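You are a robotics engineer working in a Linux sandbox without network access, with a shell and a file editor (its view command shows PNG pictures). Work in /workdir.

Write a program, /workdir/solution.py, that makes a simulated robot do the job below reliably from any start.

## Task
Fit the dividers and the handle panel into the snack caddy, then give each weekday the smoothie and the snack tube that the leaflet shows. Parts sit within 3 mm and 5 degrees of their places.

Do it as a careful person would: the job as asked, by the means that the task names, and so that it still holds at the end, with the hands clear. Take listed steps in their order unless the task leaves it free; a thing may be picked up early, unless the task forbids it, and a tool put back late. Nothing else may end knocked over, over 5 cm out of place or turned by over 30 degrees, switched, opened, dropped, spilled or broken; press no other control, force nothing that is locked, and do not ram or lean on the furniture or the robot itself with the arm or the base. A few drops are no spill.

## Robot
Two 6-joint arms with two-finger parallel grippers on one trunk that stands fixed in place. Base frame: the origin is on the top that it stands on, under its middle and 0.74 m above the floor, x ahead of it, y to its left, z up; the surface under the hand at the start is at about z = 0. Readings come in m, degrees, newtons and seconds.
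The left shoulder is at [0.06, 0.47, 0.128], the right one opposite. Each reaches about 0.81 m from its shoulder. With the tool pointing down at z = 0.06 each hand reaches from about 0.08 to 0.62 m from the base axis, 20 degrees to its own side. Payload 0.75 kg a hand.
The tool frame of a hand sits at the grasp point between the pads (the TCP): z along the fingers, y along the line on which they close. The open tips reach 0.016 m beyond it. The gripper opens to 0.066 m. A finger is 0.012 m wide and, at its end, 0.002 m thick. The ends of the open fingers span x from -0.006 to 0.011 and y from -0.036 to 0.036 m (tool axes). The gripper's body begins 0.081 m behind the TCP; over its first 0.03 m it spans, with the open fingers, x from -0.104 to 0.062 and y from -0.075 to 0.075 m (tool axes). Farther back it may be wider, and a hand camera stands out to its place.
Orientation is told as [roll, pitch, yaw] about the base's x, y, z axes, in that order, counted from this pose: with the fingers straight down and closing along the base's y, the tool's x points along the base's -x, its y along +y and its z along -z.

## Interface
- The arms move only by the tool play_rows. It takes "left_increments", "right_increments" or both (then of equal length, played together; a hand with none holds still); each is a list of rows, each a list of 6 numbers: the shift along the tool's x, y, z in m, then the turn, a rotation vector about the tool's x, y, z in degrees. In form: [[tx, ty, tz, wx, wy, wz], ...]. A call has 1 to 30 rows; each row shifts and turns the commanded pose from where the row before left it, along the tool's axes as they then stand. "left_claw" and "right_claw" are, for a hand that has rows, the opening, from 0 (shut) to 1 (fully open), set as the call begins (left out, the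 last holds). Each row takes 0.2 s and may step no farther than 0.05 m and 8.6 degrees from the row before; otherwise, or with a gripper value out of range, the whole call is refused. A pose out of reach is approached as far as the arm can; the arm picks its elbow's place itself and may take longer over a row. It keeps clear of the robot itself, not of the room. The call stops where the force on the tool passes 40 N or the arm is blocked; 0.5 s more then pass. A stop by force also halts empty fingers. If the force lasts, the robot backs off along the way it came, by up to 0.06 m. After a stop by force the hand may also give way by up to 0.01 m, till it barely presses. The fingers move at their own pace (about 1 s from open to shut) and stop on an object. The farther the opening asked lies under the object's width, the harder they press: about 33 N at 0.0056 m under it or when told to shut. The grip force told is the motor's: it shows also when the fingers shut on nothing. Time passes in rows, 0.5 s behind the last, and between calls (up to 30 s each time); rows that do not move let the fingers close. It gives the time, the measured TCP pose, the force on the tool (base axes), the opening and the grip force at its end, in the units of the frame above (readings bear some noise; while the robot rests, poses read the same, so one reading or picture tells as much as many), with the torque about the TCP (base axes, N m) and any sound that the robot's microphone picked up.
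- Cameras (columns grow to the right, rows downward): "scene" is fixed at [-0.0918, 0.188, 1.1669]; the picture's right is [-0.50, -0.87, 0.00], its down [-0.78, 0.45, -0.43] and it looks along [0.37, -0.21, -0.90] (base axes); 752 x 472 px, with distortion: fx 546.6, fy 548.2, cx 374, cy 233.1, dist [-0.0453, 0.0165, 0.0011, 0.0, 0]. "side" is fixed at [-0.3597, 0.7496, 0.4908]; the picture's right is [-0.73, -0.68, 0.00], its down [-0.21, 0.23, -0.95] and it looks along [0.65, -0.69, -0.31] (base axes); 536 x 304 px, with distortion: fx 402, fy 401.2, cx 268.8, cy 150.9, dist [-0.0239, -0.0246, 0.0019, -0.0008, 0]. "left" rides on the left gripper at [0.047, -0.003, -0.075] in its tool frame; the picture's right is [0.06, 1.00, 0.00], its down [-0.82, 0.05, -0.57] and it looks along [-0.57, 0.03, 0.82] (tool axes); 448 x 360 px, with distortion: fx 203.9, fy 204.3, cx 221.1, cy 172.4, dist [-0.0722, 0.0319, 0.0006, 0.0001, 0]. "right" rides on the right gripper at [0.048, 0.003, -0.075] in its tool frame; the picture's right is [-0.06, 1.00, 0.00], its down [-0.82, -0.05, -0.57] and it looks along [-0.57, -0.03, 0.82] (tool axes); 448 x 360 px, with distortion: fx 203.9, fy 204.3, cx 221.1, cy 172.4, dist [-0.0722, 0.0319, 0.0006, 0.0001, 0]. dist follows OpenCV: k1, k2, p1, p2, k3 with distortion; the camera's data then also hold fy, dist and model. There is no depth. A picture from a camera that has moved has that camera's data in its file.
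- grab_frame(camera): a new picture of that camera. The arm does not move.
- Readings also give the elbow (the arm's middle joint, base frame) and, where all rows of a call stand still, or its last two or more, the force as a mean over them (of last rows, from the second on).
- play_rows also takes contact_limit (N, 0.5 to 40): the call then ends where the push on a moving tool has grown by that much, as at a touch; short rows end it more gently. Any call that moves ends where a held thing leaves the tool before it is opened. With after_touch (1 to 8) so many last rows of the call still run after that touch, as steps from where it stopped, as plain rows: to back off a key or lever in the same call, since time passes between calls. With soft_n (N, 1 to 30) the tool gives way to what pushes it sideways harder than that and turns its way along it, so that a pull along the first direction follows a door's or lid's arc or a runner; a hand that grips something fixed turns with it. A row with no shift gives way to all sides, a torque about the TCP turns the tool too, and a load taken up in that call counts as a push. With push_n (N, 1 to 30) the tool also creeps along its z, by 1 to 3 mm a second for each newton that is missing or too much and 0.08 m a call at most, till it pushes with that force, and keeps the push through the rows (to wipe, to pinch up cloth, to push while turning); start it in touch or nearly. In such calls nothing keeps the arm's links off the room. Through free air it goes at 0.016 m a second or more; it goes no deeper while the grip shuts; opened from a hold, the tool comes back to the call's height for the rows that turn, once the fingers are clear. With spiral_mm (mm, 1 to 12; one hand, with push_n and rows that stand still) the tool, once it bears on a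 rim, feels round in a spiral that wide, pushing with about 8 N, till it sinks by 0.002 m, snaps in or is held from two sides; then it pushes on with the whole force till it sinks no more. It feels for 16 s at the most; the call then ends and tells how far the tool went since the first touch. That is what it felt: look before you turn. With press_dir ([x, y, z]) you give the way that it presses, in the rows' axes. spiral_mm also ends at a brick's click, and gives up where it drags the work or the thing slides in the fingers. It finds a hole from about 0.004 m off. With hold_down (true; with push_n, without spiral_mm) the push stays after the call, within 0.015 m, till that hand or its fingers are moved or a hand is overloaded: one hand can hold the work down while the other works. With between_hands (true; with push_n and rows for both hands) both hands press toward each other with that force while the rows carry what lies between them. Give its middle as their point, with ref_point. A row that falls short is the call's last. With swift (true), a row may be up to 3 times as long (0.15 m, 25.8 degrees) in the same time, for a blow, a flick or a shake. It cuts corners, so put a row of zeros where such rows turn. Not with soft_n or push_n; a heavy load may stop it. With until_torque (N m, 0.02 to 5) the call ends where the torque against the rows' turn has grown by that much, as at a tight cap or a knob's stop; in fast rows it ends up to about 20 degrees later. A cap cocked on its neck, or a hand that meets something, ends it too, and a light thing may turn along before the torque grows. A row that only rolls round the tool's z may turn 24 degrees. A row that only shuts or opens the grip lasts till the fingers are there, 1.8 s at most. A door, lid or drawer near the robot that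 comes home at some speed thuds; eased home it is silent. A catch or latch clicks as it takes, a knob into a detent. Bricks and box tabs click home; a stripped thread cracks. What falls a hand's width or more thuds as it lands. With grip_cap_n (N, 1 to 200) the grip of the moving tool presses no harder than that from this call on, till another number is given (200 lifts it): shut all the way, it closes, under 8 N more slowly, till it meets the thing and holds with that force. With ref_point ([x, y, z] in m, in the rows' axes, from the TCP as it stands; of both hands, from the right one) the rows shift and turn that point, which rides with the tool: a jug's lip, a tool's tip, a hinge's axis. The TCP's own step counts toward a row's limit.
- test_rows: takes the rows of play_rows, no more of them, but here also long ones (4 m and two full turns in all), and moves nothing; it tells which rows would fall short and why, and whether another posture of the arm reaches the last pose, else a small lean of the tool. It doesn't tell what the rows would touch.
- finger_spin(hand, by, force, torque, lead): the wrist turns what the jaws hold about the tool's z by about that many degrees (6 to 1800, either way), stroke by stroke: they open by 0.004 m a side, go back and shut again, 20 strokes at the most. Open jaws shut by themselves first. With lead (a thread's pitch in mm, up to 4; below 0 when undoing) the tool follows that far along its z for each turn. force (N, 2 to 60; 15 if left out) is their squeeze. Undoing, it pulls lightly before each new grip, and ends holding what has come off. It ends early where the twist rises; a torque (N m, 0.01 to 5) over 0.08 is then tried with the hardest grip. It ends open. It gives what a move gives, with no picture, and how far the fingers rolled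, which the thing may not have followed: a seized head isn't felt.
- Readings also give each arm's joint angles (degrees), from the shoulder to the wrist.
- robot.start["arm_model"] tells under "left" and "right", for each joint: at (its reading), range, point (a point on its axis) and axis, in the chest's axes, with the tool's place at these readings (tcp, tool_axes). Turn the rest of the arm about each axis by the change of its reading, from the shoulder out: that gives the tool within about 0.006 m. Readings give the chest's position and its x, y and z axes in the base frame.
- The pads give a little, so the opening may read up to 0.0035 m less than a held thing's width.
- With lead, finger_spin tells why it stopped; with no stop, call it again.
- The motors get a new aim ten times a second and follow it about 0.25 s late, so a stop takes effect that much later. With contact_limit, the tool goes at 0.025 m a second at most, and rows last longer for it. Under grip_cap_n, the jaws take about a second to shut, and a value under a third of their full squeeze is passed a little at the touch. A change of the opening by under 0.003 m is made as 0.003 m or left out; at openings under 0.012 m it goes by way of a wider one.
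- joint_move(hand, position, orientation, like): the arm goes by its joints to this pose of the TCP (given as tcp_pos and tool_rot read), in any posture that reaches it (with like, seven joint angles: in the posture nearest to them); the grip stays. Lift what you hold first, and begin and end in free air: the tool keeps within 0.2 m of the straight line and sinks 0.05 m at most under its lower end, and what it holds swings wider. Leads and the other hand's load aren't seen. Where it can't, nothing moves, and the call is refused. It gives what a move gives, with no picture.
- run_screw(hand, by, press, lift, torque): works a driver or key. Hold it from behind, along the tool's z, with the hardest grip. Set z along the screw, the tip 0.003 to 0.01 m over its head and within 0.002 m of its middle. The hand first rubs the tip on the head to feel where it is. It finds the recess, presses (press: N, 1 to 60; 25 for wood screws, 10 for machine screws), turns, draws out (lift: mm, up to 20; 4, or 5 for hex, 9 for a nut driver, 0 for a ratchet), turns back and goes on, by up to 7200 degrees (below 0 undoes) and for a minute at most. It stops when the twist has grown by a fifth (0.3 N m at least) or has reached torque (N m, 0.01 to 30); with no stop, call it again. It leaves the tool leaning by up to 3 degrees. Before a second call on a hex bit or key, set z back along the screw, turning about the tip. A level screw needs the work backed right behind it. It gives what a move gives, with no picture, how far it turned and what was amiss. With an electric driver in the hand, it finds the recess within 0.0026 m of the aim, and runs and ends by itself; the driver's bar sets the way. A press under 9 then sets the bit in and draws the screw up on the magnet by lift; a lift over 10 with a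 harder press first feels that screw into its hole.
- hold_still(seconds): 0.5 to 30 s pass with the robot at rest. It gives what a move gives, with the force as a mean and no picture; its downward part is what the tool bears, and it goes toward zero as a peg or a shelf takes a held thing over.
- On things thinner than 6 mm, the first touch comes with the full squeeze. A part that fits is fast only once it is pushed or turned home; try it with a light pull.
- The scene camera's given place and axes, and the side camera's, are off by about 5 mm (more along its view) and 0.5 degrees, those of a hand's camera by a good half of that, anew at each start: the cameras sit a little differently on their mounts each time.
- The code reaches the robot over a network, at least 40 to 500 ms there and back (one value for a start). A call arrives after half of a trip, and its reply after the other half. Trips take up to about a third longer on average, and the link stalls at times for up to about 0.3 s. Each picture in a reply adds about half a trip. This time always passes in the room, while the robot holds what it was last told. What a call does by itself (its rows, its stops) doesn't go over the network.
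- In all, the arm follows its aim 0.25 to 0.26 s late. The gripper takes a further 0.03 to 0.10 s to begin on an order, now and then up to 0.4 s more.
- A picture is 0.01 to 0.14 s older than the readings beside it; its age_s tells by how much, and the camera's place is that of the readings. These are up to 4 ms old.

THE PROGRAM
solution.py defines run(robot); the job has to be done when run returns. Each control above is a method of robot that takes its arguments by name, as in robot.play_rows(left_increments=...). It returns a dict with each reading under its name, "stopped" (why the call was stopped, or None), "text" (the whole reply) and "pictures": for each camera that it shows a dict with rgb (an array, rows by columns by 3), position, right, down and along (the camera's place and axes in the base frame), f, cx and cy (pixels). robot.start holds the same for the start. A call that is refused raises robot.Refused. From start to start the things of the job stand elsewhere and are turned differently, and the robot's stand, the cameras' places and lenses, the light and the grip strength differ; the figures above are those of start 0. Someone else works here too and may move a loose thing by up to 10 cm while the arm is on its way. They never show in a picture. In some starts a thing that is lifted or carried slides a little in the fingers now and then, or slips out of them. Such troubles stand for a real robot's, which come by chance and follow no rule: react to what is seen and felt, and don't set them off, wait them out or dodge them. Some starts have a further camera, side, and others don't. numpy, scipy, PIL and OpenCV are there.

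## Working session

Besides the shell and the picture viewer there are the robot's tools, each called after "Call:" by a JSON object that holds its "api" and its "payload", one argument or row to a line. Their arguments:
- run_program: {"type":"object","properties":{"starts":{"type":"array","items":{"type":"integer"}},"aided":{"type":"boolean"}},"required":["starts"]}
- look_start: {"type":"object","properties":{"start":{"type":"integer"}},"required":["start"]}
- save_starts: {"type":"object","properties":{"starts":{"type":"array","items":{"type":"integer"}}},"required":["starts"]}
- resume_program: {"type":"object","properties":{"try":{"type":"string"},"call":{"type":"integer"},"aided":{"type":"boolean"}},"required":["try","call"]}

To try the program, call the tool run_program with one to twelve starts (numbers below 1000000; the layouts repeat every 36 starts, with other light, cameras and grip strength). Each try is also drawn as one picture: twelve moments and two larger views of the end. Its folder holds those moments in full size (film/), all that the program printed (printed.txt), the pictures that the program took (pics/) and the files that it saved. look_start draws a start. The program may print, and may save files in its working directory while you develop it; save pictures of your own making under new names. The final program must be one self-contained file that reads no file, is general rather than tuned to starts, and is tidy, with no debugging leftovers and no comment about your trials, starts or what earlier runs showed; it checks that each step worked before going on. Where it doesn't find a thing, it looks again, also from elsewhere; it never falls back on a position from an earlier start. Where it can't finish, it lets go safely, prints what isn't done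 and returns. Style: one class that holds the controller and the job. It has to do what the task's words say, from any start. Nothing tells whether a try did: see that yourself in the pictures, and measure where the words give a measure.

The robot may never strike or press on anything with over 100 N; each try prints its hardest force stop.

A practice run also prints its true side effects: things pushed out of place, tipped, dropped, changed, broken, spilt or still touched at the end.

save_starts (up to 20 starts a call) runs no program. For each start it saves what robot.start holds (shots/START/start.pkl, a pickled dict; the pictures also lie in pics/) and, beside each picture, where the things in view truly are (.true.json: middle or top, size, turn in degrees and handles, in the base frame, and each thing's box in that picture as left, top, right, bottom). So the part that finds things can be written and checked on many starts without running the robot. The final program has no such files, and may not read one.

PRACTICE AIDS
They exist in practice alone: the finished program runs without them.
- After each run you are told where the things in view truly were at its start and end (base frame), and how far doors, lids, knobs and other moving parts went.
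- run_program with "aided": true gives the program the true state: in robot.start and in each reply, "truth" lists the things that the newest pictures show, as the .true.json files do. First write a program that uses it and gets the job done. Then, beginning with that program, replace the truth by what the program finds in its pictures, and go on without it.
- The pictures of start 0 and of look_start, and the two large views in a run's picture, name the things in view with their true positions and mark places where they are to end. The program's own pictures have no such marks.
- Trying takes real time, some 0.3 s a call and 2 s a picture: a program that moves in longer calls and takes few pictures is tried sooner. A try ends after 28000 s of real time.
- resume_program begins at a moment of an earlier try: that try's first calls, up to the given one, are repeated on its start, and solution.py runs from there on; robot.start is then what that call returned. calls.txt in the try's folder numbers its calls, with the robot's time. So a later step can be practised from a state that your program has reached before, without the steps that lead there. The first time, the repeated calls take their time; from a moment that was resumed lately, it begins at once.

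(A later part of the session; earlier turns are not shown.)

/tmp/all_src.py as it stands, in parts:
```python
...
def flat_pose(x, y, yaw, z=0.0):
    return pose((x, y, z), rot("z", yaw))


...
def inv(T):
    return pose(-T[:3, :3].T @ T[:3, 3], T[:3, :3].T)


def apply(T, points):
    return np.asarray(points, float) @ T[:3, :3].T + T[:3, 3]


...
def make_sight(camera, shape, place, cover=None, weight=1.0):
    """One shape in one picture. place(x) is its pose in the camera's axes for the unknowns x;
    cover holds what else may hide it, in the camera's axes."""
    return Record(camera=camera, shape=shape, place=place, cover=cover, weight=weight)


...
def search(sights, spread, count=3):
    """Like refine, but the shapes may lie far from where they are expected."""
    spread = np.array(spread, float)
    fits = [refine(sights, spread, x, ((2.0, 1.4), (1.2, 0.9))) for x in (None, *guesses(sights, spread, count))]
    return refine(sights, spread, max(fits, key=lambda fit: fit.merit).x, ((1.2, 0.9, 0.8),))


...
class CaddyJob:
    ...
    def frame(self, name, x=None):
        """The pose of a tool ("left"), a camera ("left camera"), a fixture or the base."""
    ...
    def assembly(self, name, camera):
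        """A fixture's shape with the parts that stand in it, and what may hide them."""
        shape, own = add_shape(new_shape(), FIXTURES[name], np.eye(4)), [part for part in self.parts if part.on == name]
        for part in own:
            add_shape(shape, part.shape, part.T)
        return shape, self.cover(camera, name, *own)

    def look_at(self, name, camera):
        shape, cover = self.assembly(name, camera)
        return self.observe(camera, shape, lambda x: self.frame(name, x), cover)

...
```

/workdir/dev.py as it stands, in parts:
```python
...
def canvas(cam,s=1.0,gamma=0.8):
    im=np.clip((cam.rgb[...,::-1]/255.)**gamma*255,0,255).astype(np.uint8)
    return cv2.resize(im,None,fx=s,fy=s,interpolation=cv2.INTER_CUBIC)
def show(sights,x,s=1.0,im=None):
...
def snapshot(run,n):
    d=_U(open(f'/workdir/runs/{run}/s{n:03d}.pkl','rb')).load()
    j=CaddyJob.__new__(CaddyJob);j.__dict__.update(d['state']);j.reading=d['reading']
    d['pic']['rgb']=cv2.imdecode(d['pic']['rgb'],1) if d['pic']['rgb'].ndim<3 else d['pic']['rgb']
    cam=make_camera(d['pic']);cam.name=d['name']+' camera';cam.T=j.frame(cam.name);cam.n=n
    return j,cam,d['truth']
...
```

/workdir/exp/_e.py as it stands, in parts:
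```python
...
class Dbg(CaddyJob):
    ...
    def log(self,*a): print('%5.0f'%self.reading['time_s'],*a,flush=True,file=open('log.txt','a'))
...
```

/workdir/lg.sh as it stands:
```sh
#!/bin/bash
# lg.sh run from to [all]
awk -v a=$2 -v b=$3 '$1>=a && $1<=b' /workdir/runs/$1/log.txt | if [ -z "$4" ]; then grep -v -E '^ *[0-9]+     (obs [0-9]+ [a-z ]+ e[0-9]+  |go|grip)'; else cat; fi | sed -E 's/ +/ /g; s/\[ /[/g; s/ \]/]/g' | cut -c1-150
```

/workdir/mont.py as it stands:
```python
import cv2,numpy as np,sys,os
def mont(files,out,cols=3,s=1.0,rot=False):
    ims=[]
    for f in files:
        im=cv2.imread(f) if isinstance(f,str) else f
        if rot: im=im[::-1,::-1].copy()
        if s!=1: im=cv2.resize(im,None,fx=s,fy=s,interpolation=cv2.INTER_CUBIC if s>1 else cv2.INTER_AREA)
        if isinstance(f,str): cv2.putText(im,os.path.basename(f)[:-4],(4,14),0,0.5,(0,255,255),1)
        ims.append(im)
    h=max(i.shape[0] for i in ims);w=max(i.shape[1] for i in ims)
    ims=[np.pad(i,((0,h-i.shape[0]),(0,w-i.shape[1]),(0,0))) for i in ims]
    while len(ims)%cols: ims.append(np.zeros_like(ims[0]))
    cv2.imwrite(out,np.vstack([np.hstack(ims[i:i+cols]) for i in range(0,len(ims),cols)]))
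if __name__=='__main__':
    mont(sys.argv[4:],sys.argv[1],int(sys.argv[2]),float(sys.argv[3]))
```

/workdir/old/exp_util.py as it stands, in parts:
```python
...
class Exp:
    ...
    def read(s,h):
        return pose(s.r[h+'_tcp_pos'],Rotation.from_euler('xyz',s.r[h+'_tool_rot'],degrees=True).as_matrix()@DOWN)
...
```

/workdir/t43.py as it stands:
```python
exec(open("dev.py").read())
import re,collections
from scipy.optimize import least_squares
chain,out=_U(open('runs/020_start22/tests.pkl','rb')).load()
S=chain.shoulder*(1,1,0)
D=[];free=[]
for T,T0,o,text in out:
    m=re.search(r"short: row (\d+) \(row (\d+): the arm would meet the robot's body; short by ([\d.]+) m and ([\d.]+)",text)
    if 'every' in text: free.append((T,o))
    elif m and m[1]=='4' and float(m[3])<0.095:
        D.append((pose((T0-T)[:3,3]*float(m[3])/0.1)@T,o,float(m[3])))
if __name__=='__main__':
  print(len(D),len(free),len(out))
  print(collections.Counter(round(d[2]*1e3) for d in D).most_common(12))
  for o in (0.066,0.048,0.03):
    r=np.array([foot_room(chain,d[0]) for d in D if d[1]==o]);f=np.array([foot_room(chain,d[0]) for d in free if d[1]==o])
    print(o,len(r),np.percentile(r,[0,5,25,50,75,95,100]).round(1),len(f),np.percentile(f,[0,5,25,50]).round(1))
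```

View /workdir/v/a.png

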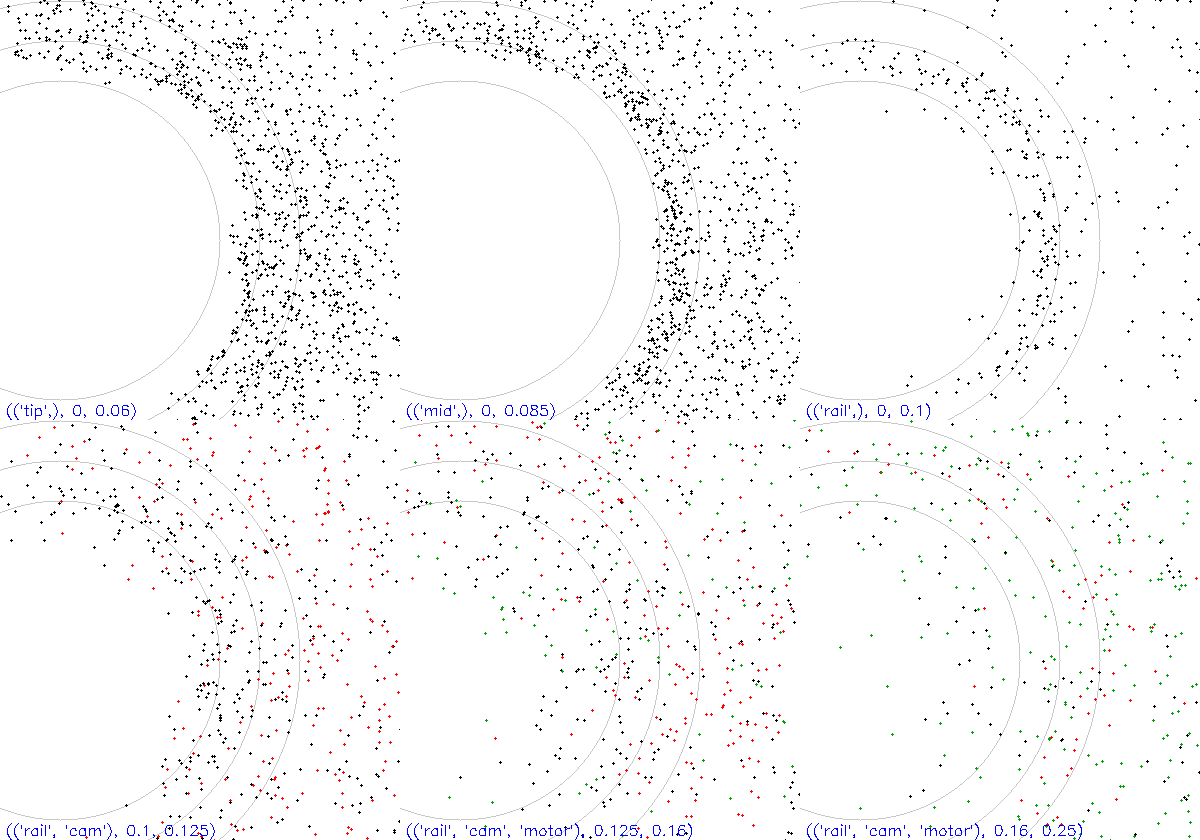

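```bash
cd /workdir && cat > t44.py <<'E'
from t43 import *
Ts=np.array([d[0] for d in D]);O=np.array([d[1] for d in D])
def clear(p,nf,nb,Ts=Ts,O=O,arg=False):
    R,H,cx,Hc,Rc=p[:5];balls=p[5:].reshape(-1,4);out=[]
    for k,(x,y,z,r) in enumerate(balls):
        for s in (-1,1):
            L=np.c_[np.full(len(Ts),x),s*(y+(O/2 if k<nf else 0*O)),np.full(len(Ts),z)]
            P=np.einsum('nij,nj->ni',Ts[:,:3,:3],L)+Ts[:,:3,3]-S
            a,b=np.hypot(P[:,0]-cx,P[:,1])-R,P[:,2]-H
            out.append(np.hypot(np.maximum(a,0),np.maximum(b,0))+np.minimum(np.maximum(a,b),0)-r)
            out.append(np.hypot(np.hypot(P[:,0],P[:,1]),np.maximum(P[:,2]-Hc,0))-r-Rc)
    return np.argmin(out,0) if arg else np.min(out,0)
if __name__=='__main__':
  rng=np.random.default_rng(int(sys.argv[1]))
  for nf,nb in eval(sys.argv[2]):
    best=None
    for k in range(10):
        p0=np.r_[.095,rng.uniform(.03,.08),0,.14,0.02,
           np.c_[rng.uniform(-.015,.015,nf),rng.uniform(0,.02,nf),np.linspace(.01,-.05,nf),rng.uniform(.02,.04,nf)].ravel(),
           np.c_[rng.uniform(-.09,.05,nb),rng.uniform(0,.06,nb),rng.uniform(-.14,-.06,nb),rng.uniform(.02,.05,nb)].ravel()]
        r=least_squares(lambda p:np.r_[clear(p,nf,nb)/.002,(p-p0)/.02],p0,loss='soft_l1',max_nfev=40,x_scale=.01)
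        if best is None or r.cost<best.cost: best=r
    c=clear(best.x,nf,nb)*1e3;print((nf,nb),round(best.cost),np.percentile(c,[0,1,5,25,75,95,99,100]).round(1));print(' ',best.x[:5].round(4).tolist(),best.x[5:].reshape(-1,4).round(4).tolist(),np.bincount(clear(best.x,nf,nb,arg=True)).tolist(),flush=True)
E
(timeout 500 python3 t44.py 0 "[(1,2),(3,3)]" > /tmp/a.txt &  timeout 500 python3 t44.py 1 "[(2,3),(3,5)]" > /tmp/b.txt; wait); cat /tmp/a.txt /tmp/b.txt
```

```text
(1, 2) 1605 [-20.2 -15.2  -9.5  -4.1   3.6   9.5  13.   17.8]
  [0.1416, 0.1198, 0.0064, 0.0722, 0.1219] [[0.0006, -0.0044, -0.0258, -0.0038], [0.0003, 0.034, -0.1031, 0.0072], [-0.0582, -0.0011, -0.127, 0.0083]] [247, 1, 285, 0, 181, 12, 179, 14, 9, 18, 20, 18]
(3, 3) 1073 [-17.1 -10.2  -7.9  -3.    2.6   6.2   8.4  12.4]
  [0.1082, 0.0845, 0.0051, 0.1026, 0.0588] [[0.0017, -0.0006, -0.0015, 0.0169], [0.0198, 0.0193, -0.0467, 0.0123], [-0.0148, 0.0144, -0.0446, 0.0157], [-0.0002, 0.0566, -0.0897, 0.0264], [-0.0689, 0.0001, -0.1164, 0.0416], [0.0495, 0.0001, -0.0872, 0.0157]] [138, 0, 164, 0, 96, 0, 105, 0, 78, 0, 88, 0, 94, 7, 98, 3, 26, 15, 18, 11, 21, 2, 17, 3]
(2, 3) 1125 [-16.2 -11.2  -7.8  -2.8   2.9   7.    9.5  13.8]
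  [0.1262, 0.0967, 0.0049, 0.0919, 0.0848] [[0.0014, -0.0023, -0.0006, -0.0003], [0.0016, 0.0029, -0.054, 0.0137], [-0.002, 0.0494, -0.0894, 0.0126], [0.0424, -0.0, -0.0861, 0.0022], [-0.0734, -0.0002, -0.1188, 0.0195]] [141, 0, 163, 0, 167, 0, 190, 0, 105, 7, 110, 4, 15, 1, 21, 2, 7, 15, 20, 16]
(3, 5) 1063 [-13.8 -10.4  -7.8  -2.9   2.7   6.4   8.7  11.9]
  [0.1083, 0.0845, 0.005, 0.1084, 0.0555] [[0.0016, -0.0009, -0.0017, 0.0171], [0.0214, 0.0211, -0.0455, 0.0102], [-0.0171, 0.0165, -0.0432, 0.0129], [0.0444, -0.0, -0.0874, 0.0189], [-0.061, 0.0407, -0.0996, 0.004], [-0.0003, 0.0562, -0.0898, 0.0268], [-0.0844, 0.0119, -0.0903, 0.0112], [-0.0834, 0.0058, -0.1177, 0.0284]] [139, 0, 166, 0, 96, 0, 103, 0, 76, 0, 85, 0, 17, 2, 25, 1, 1, 0, 2, 2, 95, 7, 100, 3, 9, 3, 10, 2, 16, 11, 6, 7]
```

```bash
cd /workdir && cat > t47.py <<'E'
from t44 import *
p=np.r_[[0.1082, 0.0845, 0.0051, 0.1026, 0.0588],np.ravel([[0.0017, -0.0006, -0.0015, 0.0169], [0.0198, 0.0193, -0.0467, 0.0123], [-0.0148, 0.0144, -0.0446, 0.0157], [-0.0002, 0.0566, -0.0897, 0.0264], [-0.0689, 0.0001, -0.1164, 0.0416], [0.0495, 0.0001, -0.0872, 0.0157]])]
c=clear(p,3,3)*1e3;k=clear(p,3,3,arg=True);balls=p[5:].reshape(-1,4)
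P=np.array([apply(T,(balls[i//4][0],(-1,1)[i//2%2]*(balls[i//4][1]+(o/2 if i//4<3 else 0)),balls[i//4][2]))-S for T,o,i in zip(Ts,O,k)])
ims=[]
for name,x in (('az',np.degrees(np.arctan2(P[:,1],P[:,0]))),('z',P[:,2]),('short',np.array([d[2] for d in D]))):
    im=np.full((300,420,3),255,np.uint8);x=(x-x.min())/np.ptp(x)
    for a,b,i in zip(x,c,k): cv2.circle(im,(int(10+400*a),int(150-b*9)),1,((0,0,0),(0,0,255),(0,0,255),(0,160,0),(255,0,0),(255,0,255))[i//4],-1)
    cv2.putText(im,name,(5,15),0,.5,(255,0,0));ims.append(im)
cv2.imwrite('v/a.png',np.hstack(ims))
E
python3 t47.py
```

```text
(no output)
```

View /workdir/v/a.png

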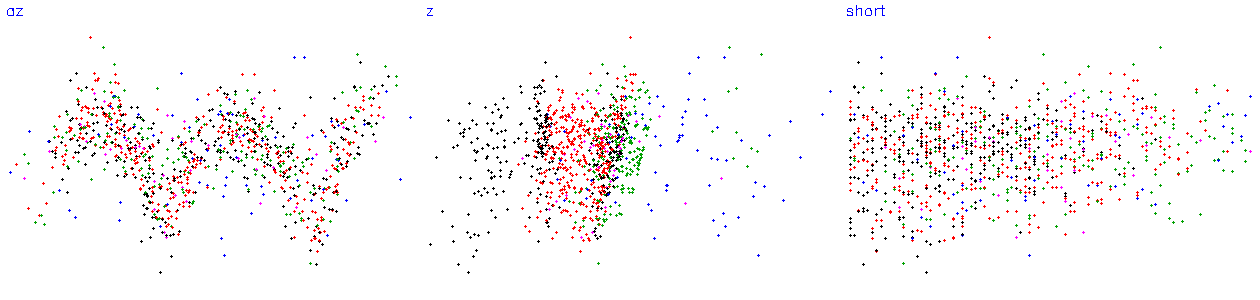

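```bash
cd /workdir && cat > t48.py <<'E'
from t43 import *
Ts=np.array([d[0] for d in D]);O=np.array([d[1] for d in D])
NB=3
def clear(p,nf,Ts=Ts,O=O,arg=False):
    bodies=p[:4*NB].reshape(-1,4);balls=p[4*NB:].reshape(-1,4)
    L=np.array([np.c_[np.full(len(Ts),x),s*(y+(O/2 if k<nf else 0*O)),np.full(len(Ts),z)] for k,(x,y,z,r) in enumerate(balls) for s in(-1,1)])
    P=np.einsum('nij,knj->kni',Ts[:,:3,:3],L)+Ts[:,:3,3]-S;r=np.repeat(balls[:,3],2)[:,None]
    out=np.array([np.sqrt((P[...,0]-cx)**2+(abs(P[...,1])-cy)**2+np.maximum(P[...,2]-H,0)**2)-R-r for cx,cy,H,R in bodies]).reshape(-1,len(Ts))
    return np.argmin(out,0) if arg else np.min(out,0)
if __name__=='__main__':
  rng=np.random.default_rng(int(sys.argv[1]))
  b0=np.array([[0.0017, -0.0006, -0.0015, 0.0169], [0.0198, 0.0193, -0.0467, 0.0123], [-0.0148, 0.0144, -0.0446, 0.0157], [-0.0002, 0.0566, -0.0897, 0.0264], [-0.0689, 0.0001, -0.1164, 0.0416], [0.0495, 0.0001, -0.0872, 0.0157]])
  for nf,sel in eval(sys.argv[2]):
    best=None
    for k in range(6):
        p0=np.r_[.04,.03,.05,.065,-.01,.045,.05,.065,0,0,.11,.055,b0[sel].ravel()];p0=p0+rng.normal(size=len(p0))*.005
        r=least_squares(lambda p:np.r_[clear(p,nf)/.002,(p-p0)/.03],p0,loss='soft_l1',max_nfev=60,x_scale=.01)
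        if best is None or r.cost<best.cost: best=r
    c=clear(best.x,nf)*1e3;print((nf,sel),round(best.cost),np.percentile(c,[0,1,5,25,75,95,99,100]).round(1));print(' ',best.x.reshape(-1,4).round(4).tolist(),np.bincount(clear(best.x,nf,arg=True)//2,minlength=NB*len(sel)).reshape(NB,-1).tolist(),flush=True)
E
(timeout 500 python3 t48.py 0 "[(2,[0,1,3,4,5])]" > /tmp/a.txt &  timeout 500 python3 t48.py 1 "[(3,[0,1,2,3,4,5])]" > /tmp/b.txt; wait); cat /tmp/a.txt /tmp/b.txt
```

```text
(2, [0, 1, 3, 4, 5]) 1133 [-21.1 -14.5  -8.4  -2.6   2.4   7.   10.8  15. ]
  [[0.0435, 0.027, 0.0545, 0.0599], [-0.0157, 0.0496, 0.0655, 0.0531], [-0.0168, -0.0287, 0.1243, 0.063], [-0.0007, 0.0008, -0.0081, 0.0274], [0.0228, 0.0231, -0.0446, 0.0158], [-0.0035, 0.0517, -0.0933, 0.0411], [-0.0988, 0.0178, -0.1196, 0.0203], [0.0963, -0.0239, -0.0772, -0.0234]] [[330, 136, 243, 39, 39], [69, 29, 59, 10, 9], [0, 0, 5, 15, 1]]
(3, [0, 1, 2, 3, 4, 5]) 786 [-20.9 -13.6  -6.4  -1.9   1.9   5.4   7.6  11.5]
  [[0.0437, 0.0279, 0.0576, 0.0525], [-0.0179, 0.0455, 0.0659, 0.0507], [-0.0227, -0.0838, 0.1284, 0.0911], [0.002, 0.001, 0.0045, 0.0266], [0.0215, 0.0225, -0.0448, 0.0231], [-0.0198, 0.0195, -0.0419, 0.025], [0.0007, 0.0643, -0.0989, 0.037], [-0.1025, -0.0174, -0.1207, 0.0246], [0.0961, 0.0244, -0.0787, -0.0174]] [[227, 164, 164, 165, 41, 39], [44, 38, 33, 39, 12, 11], [0, 0, 0, 1, 6, 0]]
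```

```bash
cd /workdir && cat > t49.py <<'E'
from t48 import *
p=np.ravel([[0.0437, 0.0279, 0.0576, 0.0525], [-0.0179, 0.0455, 0.0659, 0.0507], [-0.0227, -0.0838, 0.1284, 0.0911], [0.002, 0.001, 0.0045, 0.0266], [0.0215, 0.0225, -0.0448, 0.0231], [-0.0198, 0.0195, -0.0419, 0.025], [0.0007, 0.0643, -0.0989, 0.037], [-0.1025, -0.0174, -0.1207, 0.0246], [0.0961, 0.0244, -0.0787, -0.0174]])
c=clear(p,3)*1e3;k=clear(p,3,arg=True)%12;balls=p[12:].reshape(-1,4)
P=np.array([apply(T,(balls[i//2][0],(-1,1)[i%2]*(balls[i//2][1]+(o/2 if i//2<3 else 0)),balls[i//2][2]))-S for T,o,i in zip(Ts,O,k)])
az=np.degrees(np.arctan2(P[:,1],P[:,0]));r=np.hypot(P[:,0],P[:,1])
im=np.full((700,1100,3),255,np.uint8)
for a in range(-60,121,30): cv2.line(im,(int(400+a*5.5),0),(int(400+a*5.5),700),(200,200,200))
for q in range(100,150,10): cv2.line(im,(0,int(700-(q-90)*12)),(1100,int(700-(q-90)*12)),(200,200,200))
for a,b,z,i in zip(az,r,P[:,2],k):
    if i//2<3 and z<.07: cv2.circle(im,(int(400+a*5.5),int(700-(b*1e3-90)*12)),2,((0,0,0),(0,0,255),(255,0,0))[i//2],-1)
cv2.imwrite('v/a.png',im)
E
python3 t49.py
```

```text
(no output)
```

View /workdir/v/a.png

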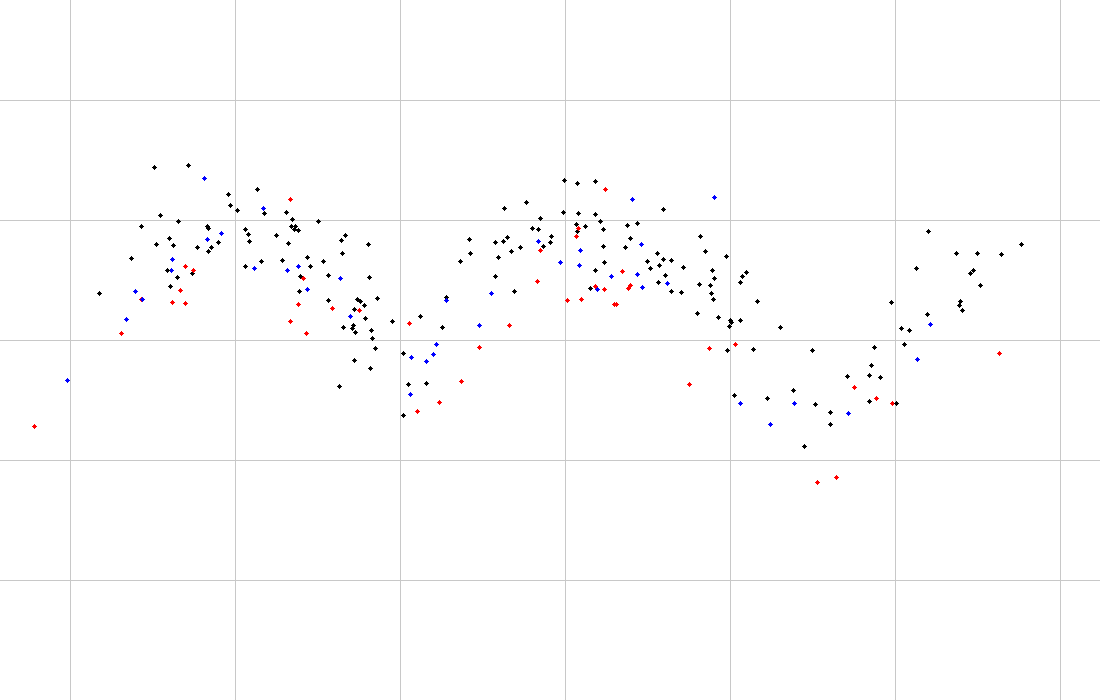

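```bash
cd /workdir && cat > t50.py <<'E'
from t48 import *
ch1,out1=_U(open('runs/017_start22/tests.pkl','rb')).load()
T1=np.array([o[0] for o in out1]+[f[0] for f in free]);B1=np.array(['every' not in o[2]['text'] for o in out1]+[False]*len(free));O1=np.r_[np.full(len(out1),.066),[f[1] for f in free]]
p0=np.ravel([[0.0437, 0.0279, 0.0576, 0.0525], [-0.0179, 0.0455, 0.0659, 0.0507], [0,0, 0.12, 0.03], [0.002, 0.001, 0.0045, 0.0266], [0.0215, 0.0225, -0.0448, 0.0231], [-0.0198, 0.0195, -0.0419, 0.025], [0.0007, 0.0643, -0.0989, 0.037], [-0.09, 0, -0.1207, 0.04], [0.05, 0.0, -0.085, 0.03]])
w=np.full(len(p0),.02);w[8:10]=1e-4;w[[13,29,33]]=1e-4
rng=np.random.default_rng(int(sys.argv[1]));best=None
def res(p): return np.r_[clear(p,3)/.002,np.maximum(0,clear(p,3,T1,O1)*np.where(B1,1,-1)/.002),(p-p0)/w]
for k in range(5):
    r=least_squares(res,p0+rng.normal(size=len(p0))*w*.3,loss='soft_l1',f_scale=2,max_nfev=50,x_scale=w)
    if best is None or r.cost<best.cost: best=r
p=best.x.round(3);c=clear(p,3)*1e3;c1=clear(p,3,T1,O1)*1e3
print(round(best.cost),np.percentile(c,[0,1,5,25,75,95,99,100]).round(1),np.sort(c1[(c1<0)!=B1]).round(0));print(p.reshape(-1,4).tolist())
E
(timeout 550 python3 t50.py 0 > /tmp/a.txt &  timeout 550 python3 t50.py 1 > /tmp/b.txt; wait); cat /tmp/a.txt /tmp/b.txt
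```

```text
Traceback (most recent call last):
  File "/workdir/t50.py", line 2, in <module>
    ch1,out1=_U(open('runs/017_start22/tests.pkl','rb')).load()
             ^^
NameError: name '_U' is not defined
Traceback (most recent call last):
  File "/workdir/t50.py", line 2, in <module>
    ch1,out1=_U(open('runs/017_start22/tests.pkl','rb')).load()
             ^^
NameError: name '_U' is not defined
```

```bash
cd /workdir && grep -n -E 'TROUBLE|MOVE|STEP' runs/019_start60/log.txt | cut -c1-170 | tail -22; cat t27.py
```

```text
29:   22 STEP find_front cpu 8
33:   31 STEP assemble cpu 8
239:  244 STEP return_caddy cpu 20
240:  244 STEP fill cpu 20
244:  254 MOVE blueberry smoothie right -10 gaps [22. 11.] cell
276:  287 MOVE mango smoothie right -10 gaps [22.  10.1] cell
305:  321 MOVE strawberry smoothie right -10 gaps [22.  10.1] cell
336:  359 MOVE strawberry smoothie right 0 gaps [13.3 22. ] cell
365:  388 MOVE mango smoothie right 20 gaps [22.  14.4] cell
396:  420 MOVE apricot tube right -20 gaps [12.3 14.8] cell
468:  477 TROUBLE RuntimeError('a apricot tube does not enter its cell')
474:  486 STEP fill cpu 37
476:  486 MOVE apricot tube right -20 gaps [12.3 14.8] cell
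515:  523 MOVE cashew tube right 0 gaps [22.   2.1] cell
548:  556 MOVE raisin tube right 0 gaps [22.  13.9] cell
578:  588 MOVE almond tube right 20 gaps [22.   3.4] cell
610:  622 MOVE pistachio tube right -90 gaps [ 9.1 22. ] (array([ 309., -251.]), 90)
629:  667 MOVE pistachio tube right -52 gaps [22. 18.] (array([ 270., -310.]), 0)
644:  701 TROUBLE RuntimeError('the right arm has stopped: stopped in row 10 (right hand): the held thing left the tool; the commanded pose is now the measured one')
652:  711 STEP fill cpu 55
654:  711 MOVE pistachio tube right 52 gaps [16.5 22. ] (array([ 330., -320.]), 0)
671:  752 MOVE pistachio tube right 0 gaps [22.   2.2] cell
# kinematic dry run of the filling on true layouts
from dev import *
import dev
PLANK=dict(zip([(x,0.026) for x in (-.1,-.05,0,.05,.1)],['strawberry smoothie','mango smoothie','blueberry smoothie','strawberry smoothie','mango smoothie']))
PLANK.update(zip([(x,-0.026) for x in (-.1,-.05,0,.05,.1)],['raisin tube','pistachio tube','apricot tube','cashew tube','almond tube']))
def truejob(s):
    j=CaddyJob.__new__(CaddyJob);j.__dict__.update(dev._U(open(f'/tmp/job{s}.pkl','rb')).load());tr=truth(s)
    for a in j.arms.values(): a.chain.wall=j.x[SLOT['table']][1]-0.6
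    cad=[t for t in tr if 'caddy' in t['name']][0];j.x[SLOT['caddy']]=(*cad['centre'][:2],cad['yaw'])
    if s==14: j.x[SLOT['board']]=(0.333,-0.348,0)
    old=j.items;j.items=[];j.focus=None;used=set()
    for cell in CELLS:
        n=PLANK[cell];size=SMOOTHIE if 'smoo' in n else TUBE
        k,t=next((k,t) for k,t in enumerate(tr) if t['name']==n and k not in used);used.add(k)
        ly=t['tilt']>45;c=t['centre']
        T=item_pose(size,(c[0],c[1],t['yaw']-90),ly,c[2]-(size.radius if ly else size.height/2))
        j.items.append(Record(name=n,size=size,shape=round_shape(size),on='base',T=T,cell=cell,missed=[],failed=[],moved=False))
    return j
if __name__=='__main__':
  for s in map(int,sys.argv[1:]):
    j=truejob(s);t0=time.time()
    for p,seat in zip(j.parts,SEATS): p.on,p.T='caddy',seat
    out=[]
    for n in range(30):
        todo=[i for i in j.items if i.on!='caddy']
        if not todo: break
        it,mv=j.choose_move()
        if not mv: out.append('STUCK '+str([i.name[:3] for i in todo]));break
        a,b,g=mv
        out.append('%s%s%d:%.0f/%.0f%s'%(it.name[:3],'' if a.hand=='right' else 'L',a.grip.lean,a.gap*1e3,b.gap*1e3,'' if g.cell else '>%s(%.2f,%.2f)'%('ly' if tilt(g.T)>45 else 'up',*g.T[:2,3])))
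        it.moved=True;it.on,it.T=('caddy',pose((*it.cell,FLOOR))) if g.cell else ('base',g.T)
    print(s,'%.0fs'%(time.time()-t0),' '.join(out),flush=True)
```

```bash
cd /workdir && sed -i 's/^ch1,out1=_U/from t43 import _U\nch1,out1=_U/' t50.py && (timeout 550 python3 t50.py 0 > /tmp/a.txt &  timeout 550 python3 t50.py 1 > /tmp/b.txt; wait); cat /tmp/a.txt /tmp/b.txt
```

```text
1540 [-20.1 -12.   -6.4  -2.2   2.4   5.7   8.6  10.8] [-24. -21. -15. -15. -14. -14. -14. -14. -12. -12. -12. -11. -11. -11. -10.  -8.  -8.  -7.  -7.  -7.  -7.  -7.  -7.  -7.  -7.  -7.  -7.  -7.  -7.  -6.  -6.  -6.  -6.  -5.  -5.  -5.  -5.  -5.  -5.
  -4.  -4.  -4.  -4.  -4.  -4.  -4.  -4.  -4.  -4.  -4.  -3.  -3.  -3.  -3.  -3.  -3.  -3.  -3.  -3.  -3.  -3.  -3.  -3.  -2.  -2.  -2.  -2.  -2.  -2.  -2.  -2.  -2.  -2.  -2.  -2.  -1.  -1.  -1.
  -1.  -1.  -1.  -1.  -1.  -1.  -1.  -1.  -0.  -0.  -0.  -0.  -0.  -0.  -0.  -0.   0.   0.   2.   3.   9.  14.]
[[0.042, 0.027, 0.054, 0.058], [-0.016, 0.067, 0.068, 0.034], [-0.0, -0.0, 0.163, 0.009], [0.002, 0.001, 0.001, 0.025], [0.021, 0.021, -0.044, 0.021], [-0.021, 0.02, -0.041, 0.021], [0.001, 0.064, -0.098, 0.035], [-0.089, 0.0, -0.13, 0.042], [0.077, 0.0, -0.093, 0.007]]Traceback (most recent call last):
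  File "/workdir/t50.py", line 1, in <module>
    from t48 import *
  File "/workdir/t48.py", line 1, in <module>
    from t43 import *
  File "/workdir/t43.py", line 1, in <module>
    exec(open("dev.py").read())
    ~~~~^^^^^^^^^^^^^^^^^^^^^^^
  File "<string>", line 7, in <module>
NameError: name 'cv2' is not defined
```

```bash
cd /workdir && ./lg.sh 019_start60 420 523 all | grep -v 'obs.*e324 0'
```

```text
 420 go right 5 [284. 61. 161.] miss [0.5 0.9 5.5] [0.1 -0.5 -0.2] F [-0.6, -0.4, -3.1] o33.1
 420 obs 105 right e104 0.85/105 [-0.4 -0.7 1.] [0.4 -0.3 -0.]
 420 confirmed
 420 MOVE apricot tube right -20 gaps [12.3 14.8] cell
 426 go right 20 [183. -265. 143.] miss [1.4 -1.6 -1.] [-0.3 0.2 0.1] F [-0.4, 0.9, 2.7] o54.1
 426 survey 106 right apr:3 cas:3 rai:2 alm:2 unknown []
 426 obs 106 right e48 0.88/42 [0. -0. 0.3] [-0. -0. -0.]
 428 go right 2 [182. -266. 116.] miss [-2.6 0.8 -0.4] [0.1 0.3 -0.] F [1.6, 1.2, 1.0] o54.1
 428 obs 107 right e48 0.90/43 [0.3 -0.2 -0.6] [0. 0.1 0.]
 430 go right 1 [182. -266. 109.] miss [-0.6 -0.1 0.4] [0.1 -0.1 0.1] F [-0.7, 2.0, 1.8] o54.1
 431 go right 4 [182. -266. 85.] miss [-0.2 -0.2 -0.] [0.1 -0.1 0.1] F [0.0, 0.5, 2.5] o54.1
 433 grip right [0 14] -> 0.036 12.3
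 434 go right 4 [182. -267. 114.] miss [-0.4 -0.9 -0.2] [-0. -0.2 0.] F [-0.7, -0.4, -4.4] o36.0
 442 go right 31 [297. -54. 154.] miss [5.1 0.5 -0.5] [-0.2 -0.3 0.5] F [0.5, 1.3, 2.5] o36.0
 442 obs 108 right e48 0.94/61 [-6.6 -0. 1.1] [-0. 4.6 -0.]
 442 foot [-0.4 2.7 62.4] tilt 4.2
 444 go right 2 [299. -53. 146.] miss [-2.8 0.2 0.1] [-0.2 0.2 -0.2] F [5.4, 6.8, 0.4] o36.0
 445 go right 1 [299. -53. 146.] miss [-1.2 -0.4 0.5] [0.1 -0.1 -0.2] F [-5.3, -6.2, -2.8] o36.0
 446 go right 1 [299. -53. 146.] miss [-0.7 0. 1.1] [0.1 -0.1 -0.2] F [-5.5, -6.5, -2.9] o36.0
 446 obs 109 right e54 0.93/64 [-0.3 -0. 0.1] [-0. 0.2 -0.]
 446 foot [-0.1 1.2 57.8] tilt 0.3
 448 go right 6 [299. -53. 125.] miss [-6.3 3.1 9.7] [-0.3 0.5 -0.6] F [0.2, 1.8, 14.3] o36.2
 448 obs 110 right e54 0.90/56 [2. 0. 0.6] [-0. -1.4 -0.]
 448 foot [1. 5.9 45.2] tilt 0.5
 450 go right 2 [291. -49. 154.] miss [-0.1 -0.9 -0.7] [0.2 -0.2 0.1] F [0.5, -0.1, -3.7] o36.2
 450 obs 111 right e324 FAILED 0.70/429 [0. 0. 0.] [0. 0. 0.]
 450 find caddy 111 True [264.6 -38.9] 67.8
 450 obs 111 right e48 0.96/59 [2. 0. -0.] [-0. -1.5 0.]
 450 foot [0.1 2.2 64.5] tilt 1.4
 452 go right 1 [293. -51. 145.] miss [-0.3 -1. -0.5] [0.2 -0.1 -0.] F [0.1, 0.3, 1.8] o36.2
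 454 go right 1 [293. -51. 145.] miss [-1.1 -0.4 -0.5] [0.3 0.3 0.] F [-5.1, -7.2, -2.5] o36.2
 454 obs 112 right e48 0.97/59 [1.7 0. -0.] [-0. -1.2 0.]
 454 foot [-1.3 1.7 55.4] tilt 0.6
 455 go right 1 [293. -50. 144.] miss [-0.3 0.5 0.3] [0. -0.2 -0.2] F [-3.8, -4.7, -0.8] o36.2
 457 go right 6 [293. -50. 124.] miss [-3.5 1.7 9.8] [-0.6 0.4 -0.4] F [0.9, 2.2, 14.0] o36.3
 457 obs 113 right e48 0.87/53 [-0.5 0. 0.2] [-0. 0.4 -0.]
 457 foot [1.5 5.9 44.7] tilt 1.3
 458 go right 2 [289. -48. 153.] miss [0.6 -0.3 0.7] [0.2 -0.2 -0.1] F [-0.2, -0.1, -3.9] o36.3
 458 obs 114 right e48 0.97/59 [1.4 0. -0.1] [-0. -1.1 0.]
 458 foot [1.3 2.9 65.6] tilt 0.7
 460 go right 1 [293. -50. 145.] miss [1.1 -0.6 0.9] [-0.2 0.1 0.3] F [-0.4, -0.8, 2.0] o36.3
 461 go right 1 [293. -50. 145.] miss [0.5 -1.5 -0.7] [0.3 -0.3 0.] F [1.3, 1.9, 1.5] o36.3
 462 go right 1 [293. -50. 145.] miss [0. -0.4 0.4] [0.1 -0. -0.1] F [-1.9, -3.2, -3.7] o36.3
 462 obs 115 right e48 0.94/58 [1.2 -0. -0.] [-0. -0.9 -0.]
 462 foot [-0.5 0.2 56.6] tilt 0.7
 464 go right 1 [293. -50. 144.] miss [-0.3 0.3 1.3] [-0.4 -0.1 -0.3] F [1.2, 2.4, 2.0] o36.3
 466 go right 6 [293. -50. 124.] miss [-3.1 1.1 9.] [-0.6 0.2 -0.4] F [1.5, 0.7, 14.2] o36.3
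 466 obs 116 right e48 0.83/51 [-4.9 -0. 0.2] [-0. 3.7 -0.]
 466 foot [0.9 10. 44.3] tilt 4.3
 467 go right 2 [289. -48. 153.] miss [-0.5 -0.1 -1.7] [0.2 0.1 0.1] F [0.2, -0.9, -4.3] o36.0
 467 obs 117 right e48 0.95/58 [0.4 0. 0.3] [-0. -0.5 0.]
 467 foot [0.2 9.6 62.9] tilt 3.9
 469 go right 1 [293. -49. 145.] miss [-0.7 0. 0.4] [0.1 0.1 -0.] F [2.0, 1.6, 0.3] o36.0
 470 go right 1 [293. -49. 145.] miss [0.2 1.4 0.3] [-0.3 0. -0.] F [2.9, 4.8, 0.9] o36.0
 471 go right 1 [293. -49. 145.] miss [-0.8 -0.7 -1.2] [0.1 0. 0.1] F [5.4, 8.4, 0.6] o36.0
 471 obs 118 right e48 0.95/58 [1.5 0. -0.2] [0. -1.1 0.]
 471 foot [0.5 4.1 55.8] tilt 0.2
 472 go right 1 [293. -50. 144.] miss [-1.3 -1. 0.2] [0.3 -0.1 0.1] F [-5.7, -6.1, -1.6] o36.0
 473 go right 1 [293. -50. 144.] miss [0.1 -0.3 -0.1] [-0.1 0.2 0.1] F [-4.5, -5.6, -1.6] o36.0
 475 go right 5 [293. -50. 124.] miss [-3.5 1.1 7.7] [-0.2 0.2 -0.4] F [0.7, 0.7, 14.5] o36.1
 475 obs 119 right e48 0.85/52 [-2.8 0. 0.1] [0. 2.1 -0.]
 475 foot [0.3 8.2 43.1] tilt 2.7
 477 go right 2 [289. -48. 152.] miss [0. -0.9 -0.] [0. -0.1 -0.1] F [-1.6, -1.5, -3.2] o36.1
 477 TROUBLE RuntimeError('a apricot tube does not enter its cell')
 477 grip left [0.04] -> 0.0382 0.2
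 478 grip right [0 14] -> 0.0361 12.0
 486 go right 30 [300. -470. 300.] miss [-1.5 2.2 0.2] [0.1 -0.2 -0.1] F [3.5, 0.8, 2.6] o36.0
 486 find caddy 120 True [270.3 -39.8] 67.7
 486 STEP fill cpu 37
 486 survey 121 scene pis_:2 cas:2 rai:2 alm:1 unknown []
 486 MOVE apricot tube right -20 gaps [12.3 14.8] cell
 496 go right 30 [299. -52. 153.] miss [3.9 -0.4 -0.6] [0.1 0.1 -0.1] F [-0.6, -2.6, 0.5] o36.0
 496 obs 122 right e48 0.91/61 [-2.3 0. 0.7] [-0. 1.6 -0.]
 496 foot [1.6 -1.5 62.8] tilt 2.5
 497 go right 1 [296. -51. 144.] miss [1.2 1.3 -1.6] [0.1 0.4 -0.2] F [5.3, 7.8, 1.1] o36.0
 498 go right 1 [296. -51. 144.] miss [0.9 -0.4 -0.5] [-0.1 -0. 0.3] F [6.0, 7.1, 0.4] o36.0
 498 obs 123 right e54 0.88/64 [-0.2 0. 0.1] [-0. 0.2 -0.]
 498 foot [0.5 0.6 56.1] tilt 0.8
 500 go right 6 [295. -51. 123.] miss [-4.4 2.1 8.5] [-0.4 0.5 -0.6] F [-0.1, 0.1, 14.3] o36.1
 500 obs 124 right e54 0.86/61 [0.2 -0. -0.7] [0. 0.1 0.]
 500 foot [0.9 5.8 42.8] tilt 0.9
 502 go right 2 [290. -49. 152.] miss [0.4 -0.3 -0.4] [0.1 -0.2 0.2] F [0.0, -0.2, -4.1] o36.1
 502 obs 125 right e54 0.90/63 [-1. 0. -2.1] [0. 0.5 0.]
 502 foot [0.5 5.2 60.6] tilt 1.1
 504 go right 1 [295. -50. 147.] miss [2.1 -0.2 0.3] [-0.2 -0.1 0.4] F [-4.4, -6.0, -2.7] o36.1
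 504 go right 1 [295. -50. 147.] miss [-1.8 -0.6 -1.6] [0.4 -0.2 0.] F [3.7, 4.8, 1.2] o36.1
 506 go right 1 [295. -50. 147.] miss [-0. 0.6 -0.8] [-0.2 -0. -0.1] F [-1.1, -0.5, -1.8] o36.1
 506 obs 126 right e54 0.89/61 [0.9 -0. -0.2] [-0. -0.6 -0.]
 506 foot [1.4 1.3 55.] tilt 0.3
 507 go right 1 [295. -50. 147.] miss [-0.7 -0.4 0.4] [0.1 0.2 -0.] F [-2.4, -2.4, -1.6] o36.1
 509 go right 6 [295. -50. 127.] miss [-3.9 1.5 5.5] [-0.3 0.4 -0.] F [-0.7, 2.3, 9.9] o36.1
 509 obs 127 right e54 0.84/54 [-6.9 0.1 0.2] [0.1 5.1 -0.]
 509 foot [0.6 13. 40.9] tilt 5.8
 512 go right 5 [294. -50. 100.] miss [-6.5 3.7 9.] [-1.2 0.3 -0.5] F [-2.6, 0.8, 11.4] o32.4
 514 go right 5 [294. -50. 92.] miss [-4. 2.4 13.6] [-1.4 0.4 -0.8] F [-2.3, -1.1, 13.7] o32.0
 515 grip right [0.04 14.] -> 0.042 0.1
 517 go right 6 [294. -51. 144.] miss [-0.2 0.5 1.2] [-0.1 -0. -0.] F [-0.8, -0.6, -2.8] o42.0
 517 obs 128 right e54 FAILED 0.33/20 [0. 0. 0.] [0. 0. 0.]
 523 go right 24 [300. -470. 300.] miss [-2.1 1.2 0.] [-0.2 -0.2 -0.1] F [3.3, 1.7, 3.9] o42.0
 523 obs 129 scene e54 0.70/15 [0.4 -2.1 2.] [2.4 0.5 0.]
 523 confirmed
 523 MOVE cashew tube right 0 gaps [22. 2.1] cell
```

```bash
cd /workdir && python3 - <<'E'
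exec(open("dev.py").read())
ims=[]
for n in (109,110,116,126,127,128):
    j,cam,tr=snapshot('019_start60',n)
    j.look_at('caddy',cam)
    sh,cover=j.assembly('caddy',cam)
    im=canvas(cam,2.4,.7)
    if n in (109,116): show([make_sight(cam,sh,lambda z: inv(j.frame(cam.name))@j.frame('caddy'),cover)],np.zeros(6),2.4,im)
    ims.append(cv2.resize(im[120:700,200:900],None,fx=.72,fy=.72,interpolation=cv2.INTER_AREA))
    cad=[t for t in tr if 'caddy' in t['name']][0];C=inv(flat_pose(*cad['centre'][:2],cad['yaw']))
    print(n,cad['centre'],cad['yaw'],[(apply(C,t['centre'])*1e3,t['tilt'],t['foot_top_z']) for t in tr if 'apri' in t['name']],(inv(j.frame('caddy'))@j.frame('right'))[:3].round(3).tolist() if n==109 else '')
cv2.imwrite('v/a.png',np.vstack([np.hstack(ims[:3]),np.hstack(ims[3:])]))
E
```

```text
109 [0.275, -0.043, 0.028] 68.0 [(array([ -0.459, -28.227, 105.   ]), 5, [0.062, 0.148])] [[-0.004, 1.0, 0.0, -0.0], [0.963, 0.004, 0.268, -0.03], [0.268, 0.001, -0.963, 0.148]]
110 [0.275, -0.043, 0.028] 68.0 [(array([ -0.281, -25.998,  93.   ]), 11, [0.048, 0.139])] 
116 [0.275, -0.043, 0.028] 68.0 [(array([ -0.834, -27.3  ,  93.   ]), 14, [0.048, 0.139])] 
126 [0.275, -0.043, 0.028] 68.0 [(array([ -0.797, -38.071, 110.   ]), 26, [0.062, 0.158])] 
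127 [0.275, -0.043, 0.028] 68.0 [(array([ -1.546, -36.216,  96.   ]), 29, [0.048, 0.145])] 
128 [0.275, -0.043, 0.028] 68.0 [(array([  1.61, -36.02,  95.  ]), 27, [0.047, 0.143])] 
```

View /workdir/v/a.png

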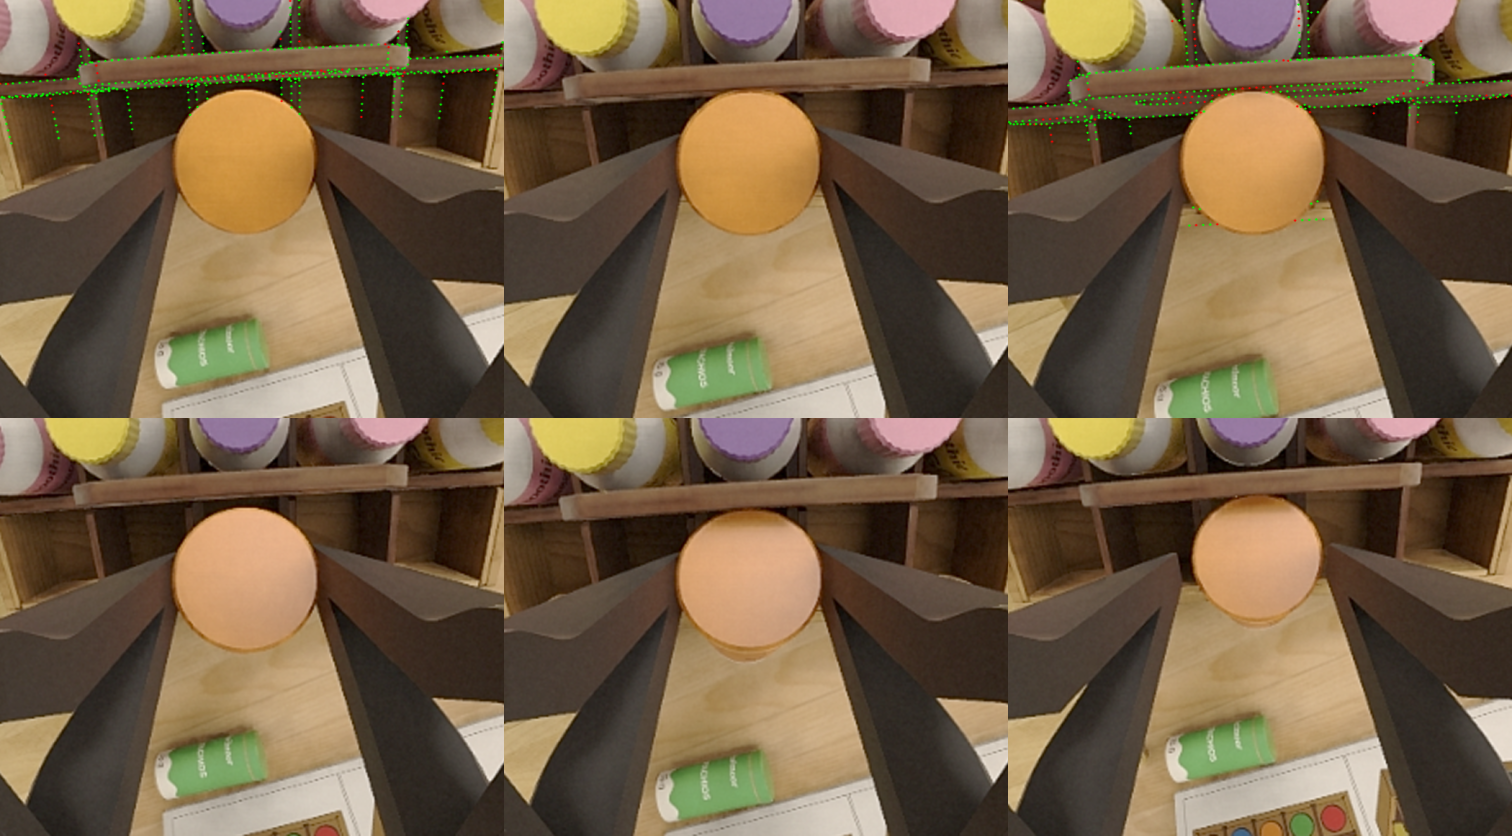

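```bash
cd /workdir && python3 - <<'E'
import glob,re,collections
ins=collections.defaultdict(list)
for f in sorted(glob.glob('runs/01[4-9]_*/log.txt')):
    L=open(f).read().split('\n');last=None;tg=None
    for i,l in enumerate(L):
        if 'MOVE' in l: last=l;n=0
        if re.search(r'grip \w+ \[ *0 +14\]',l): tg=int(l.split()[0])
        if 'left the tool' in l or 'slipped' in l:
            go=[x for x in L[max(0,i-3):i] if ' go ' in x][-1]
            new=[x for x in L[i:i+14] if 'new' in x][:1]
            print(f[5:-8],l.split()[0],'dt',int(l.split()[0])-tg,' '.join(last.split()[2:6]),re.search(r'row \d+',l)[0] if 'row' in l else 'slipped',re.sub(' +',' ',go)[6:62],re.findall(r'\w+:new\[[^\]]*\]',new[0]) if new else '')
        if 'foot' in l and last and 'cell' in last: n+=1
        if 'confirmed' in l and last and 'cell' in last:
            gos=[x for x in L[i-12:i] if ' go ' in x or 'grip' in x]
            k=max(j for j,x in enumerate(gos) if 'grip' in x)
            z=re.search(r'miss \[([^\]]*)\]',gos[k-1])[1].split()[2] if k else 'nan'
            ins[int(last.split()[5])].append((n,float(z)))
for k in sorted(ins): print(k,len(ins[k]),'watches',collections.Counter(n for n,_ in ins[k]).most_common(),'z',sorted(round(z) for _,z in ins[k])[::max(1,len(ins[k])//8)],max(z for _,z in ins[k]))
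E
```

```text
015_start13 532 dt 4 raisin tube right -20 row 8 o right 32 [ 218. -159. 154.] miss [-133.2 -110.3 113.7] 
016_start0 375 dt 2 strawberry smoothie right -10 row 5 o right 4 [ 414. -316. 141.] miss [-0.4 0.1 0.6] [-0.1 - ['str:new[ 413. -319.]']
016_start0 661 dt 4 strawberry smoothie right -52 row 4 o right 39 [ 276. -327. 99.] miss [48.4 -5.5 36.5] [-13. ['str_:new[ 324. -261.]']
016_start1 591 dt 11 strawberry smoothie right 52 row 9 o right 45 [ 331. -317. 103.] miss [ -4.2 -3.3 118.1] [- ['str_:new[ 365. -299.]']
016_start1 631 dt 11 strawberry smoothie right -52 row 14 o right 50 [ 336. -380. 100.] miss [-4.9 -2.6 94.1] [-0. ['str_:new[ 356. -373.]']
016_start34 539 dt 3 apricot tube right -20 row 5 o right 4 [ 95. -315. 113.] miss [0.9 1.4 1.5] [0.1 0.1  ['apr:new[  97. -318.]']
016_start34 780 dt 5 strawberry smoothie right -90 row 12 o right 47 [150. 54. 56.] miss [ 270.3 -597.1 215.3] [ 0 ['str_:new[ 419. -501.]']
018_start32 775 dt 5 strawberry smoothie right -90 row 7 o right 41 [ 284. -276. 65.] miss [ -51. -261.7 128.4] [ ['str_:new[ 232. -490.]']
019_start42 301 dt 2 strawberry smoothie right 10 row 5 o right 4 [ 267. -437. 144.] miss [ 0.4 -0.1 0.8] [ 0.2  ['str:new[ 264. -438.]']
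019_start60 701 dt 11 pistachio tube right -52 row 10 o right 39 [ 275. -307. 96.] miss [-2.4 -0.7 -1.1] [-0.3 ['pis_:new[ 278. -310.]']
-30 1 watches [(3, 1)] z [0] 0.4
-20 10 watches [(3, 9), (6, 1)] z [-1, 0, 0, 0, 0, 1, 1, 1, 1, 14] 13.6
-10 24 watches [(3, 23), (6, 1)] z [-2, -1, -1, -1, 0, 0, 0, 1] 4.6
0 28 watches [(3, 28)] z [-2, -1, -1, 0, 0, 0, 0, 1, 2, 3] 3.1
10 30 watches [(3, 30)] z [-1, 0, 0, 0, 1, 1, 1, 1, 2, 3] 6.5
20 16 watches [(3, 16)] z [-2, -1, -1, 0, 0, 1, 1, 2] 2.8
```

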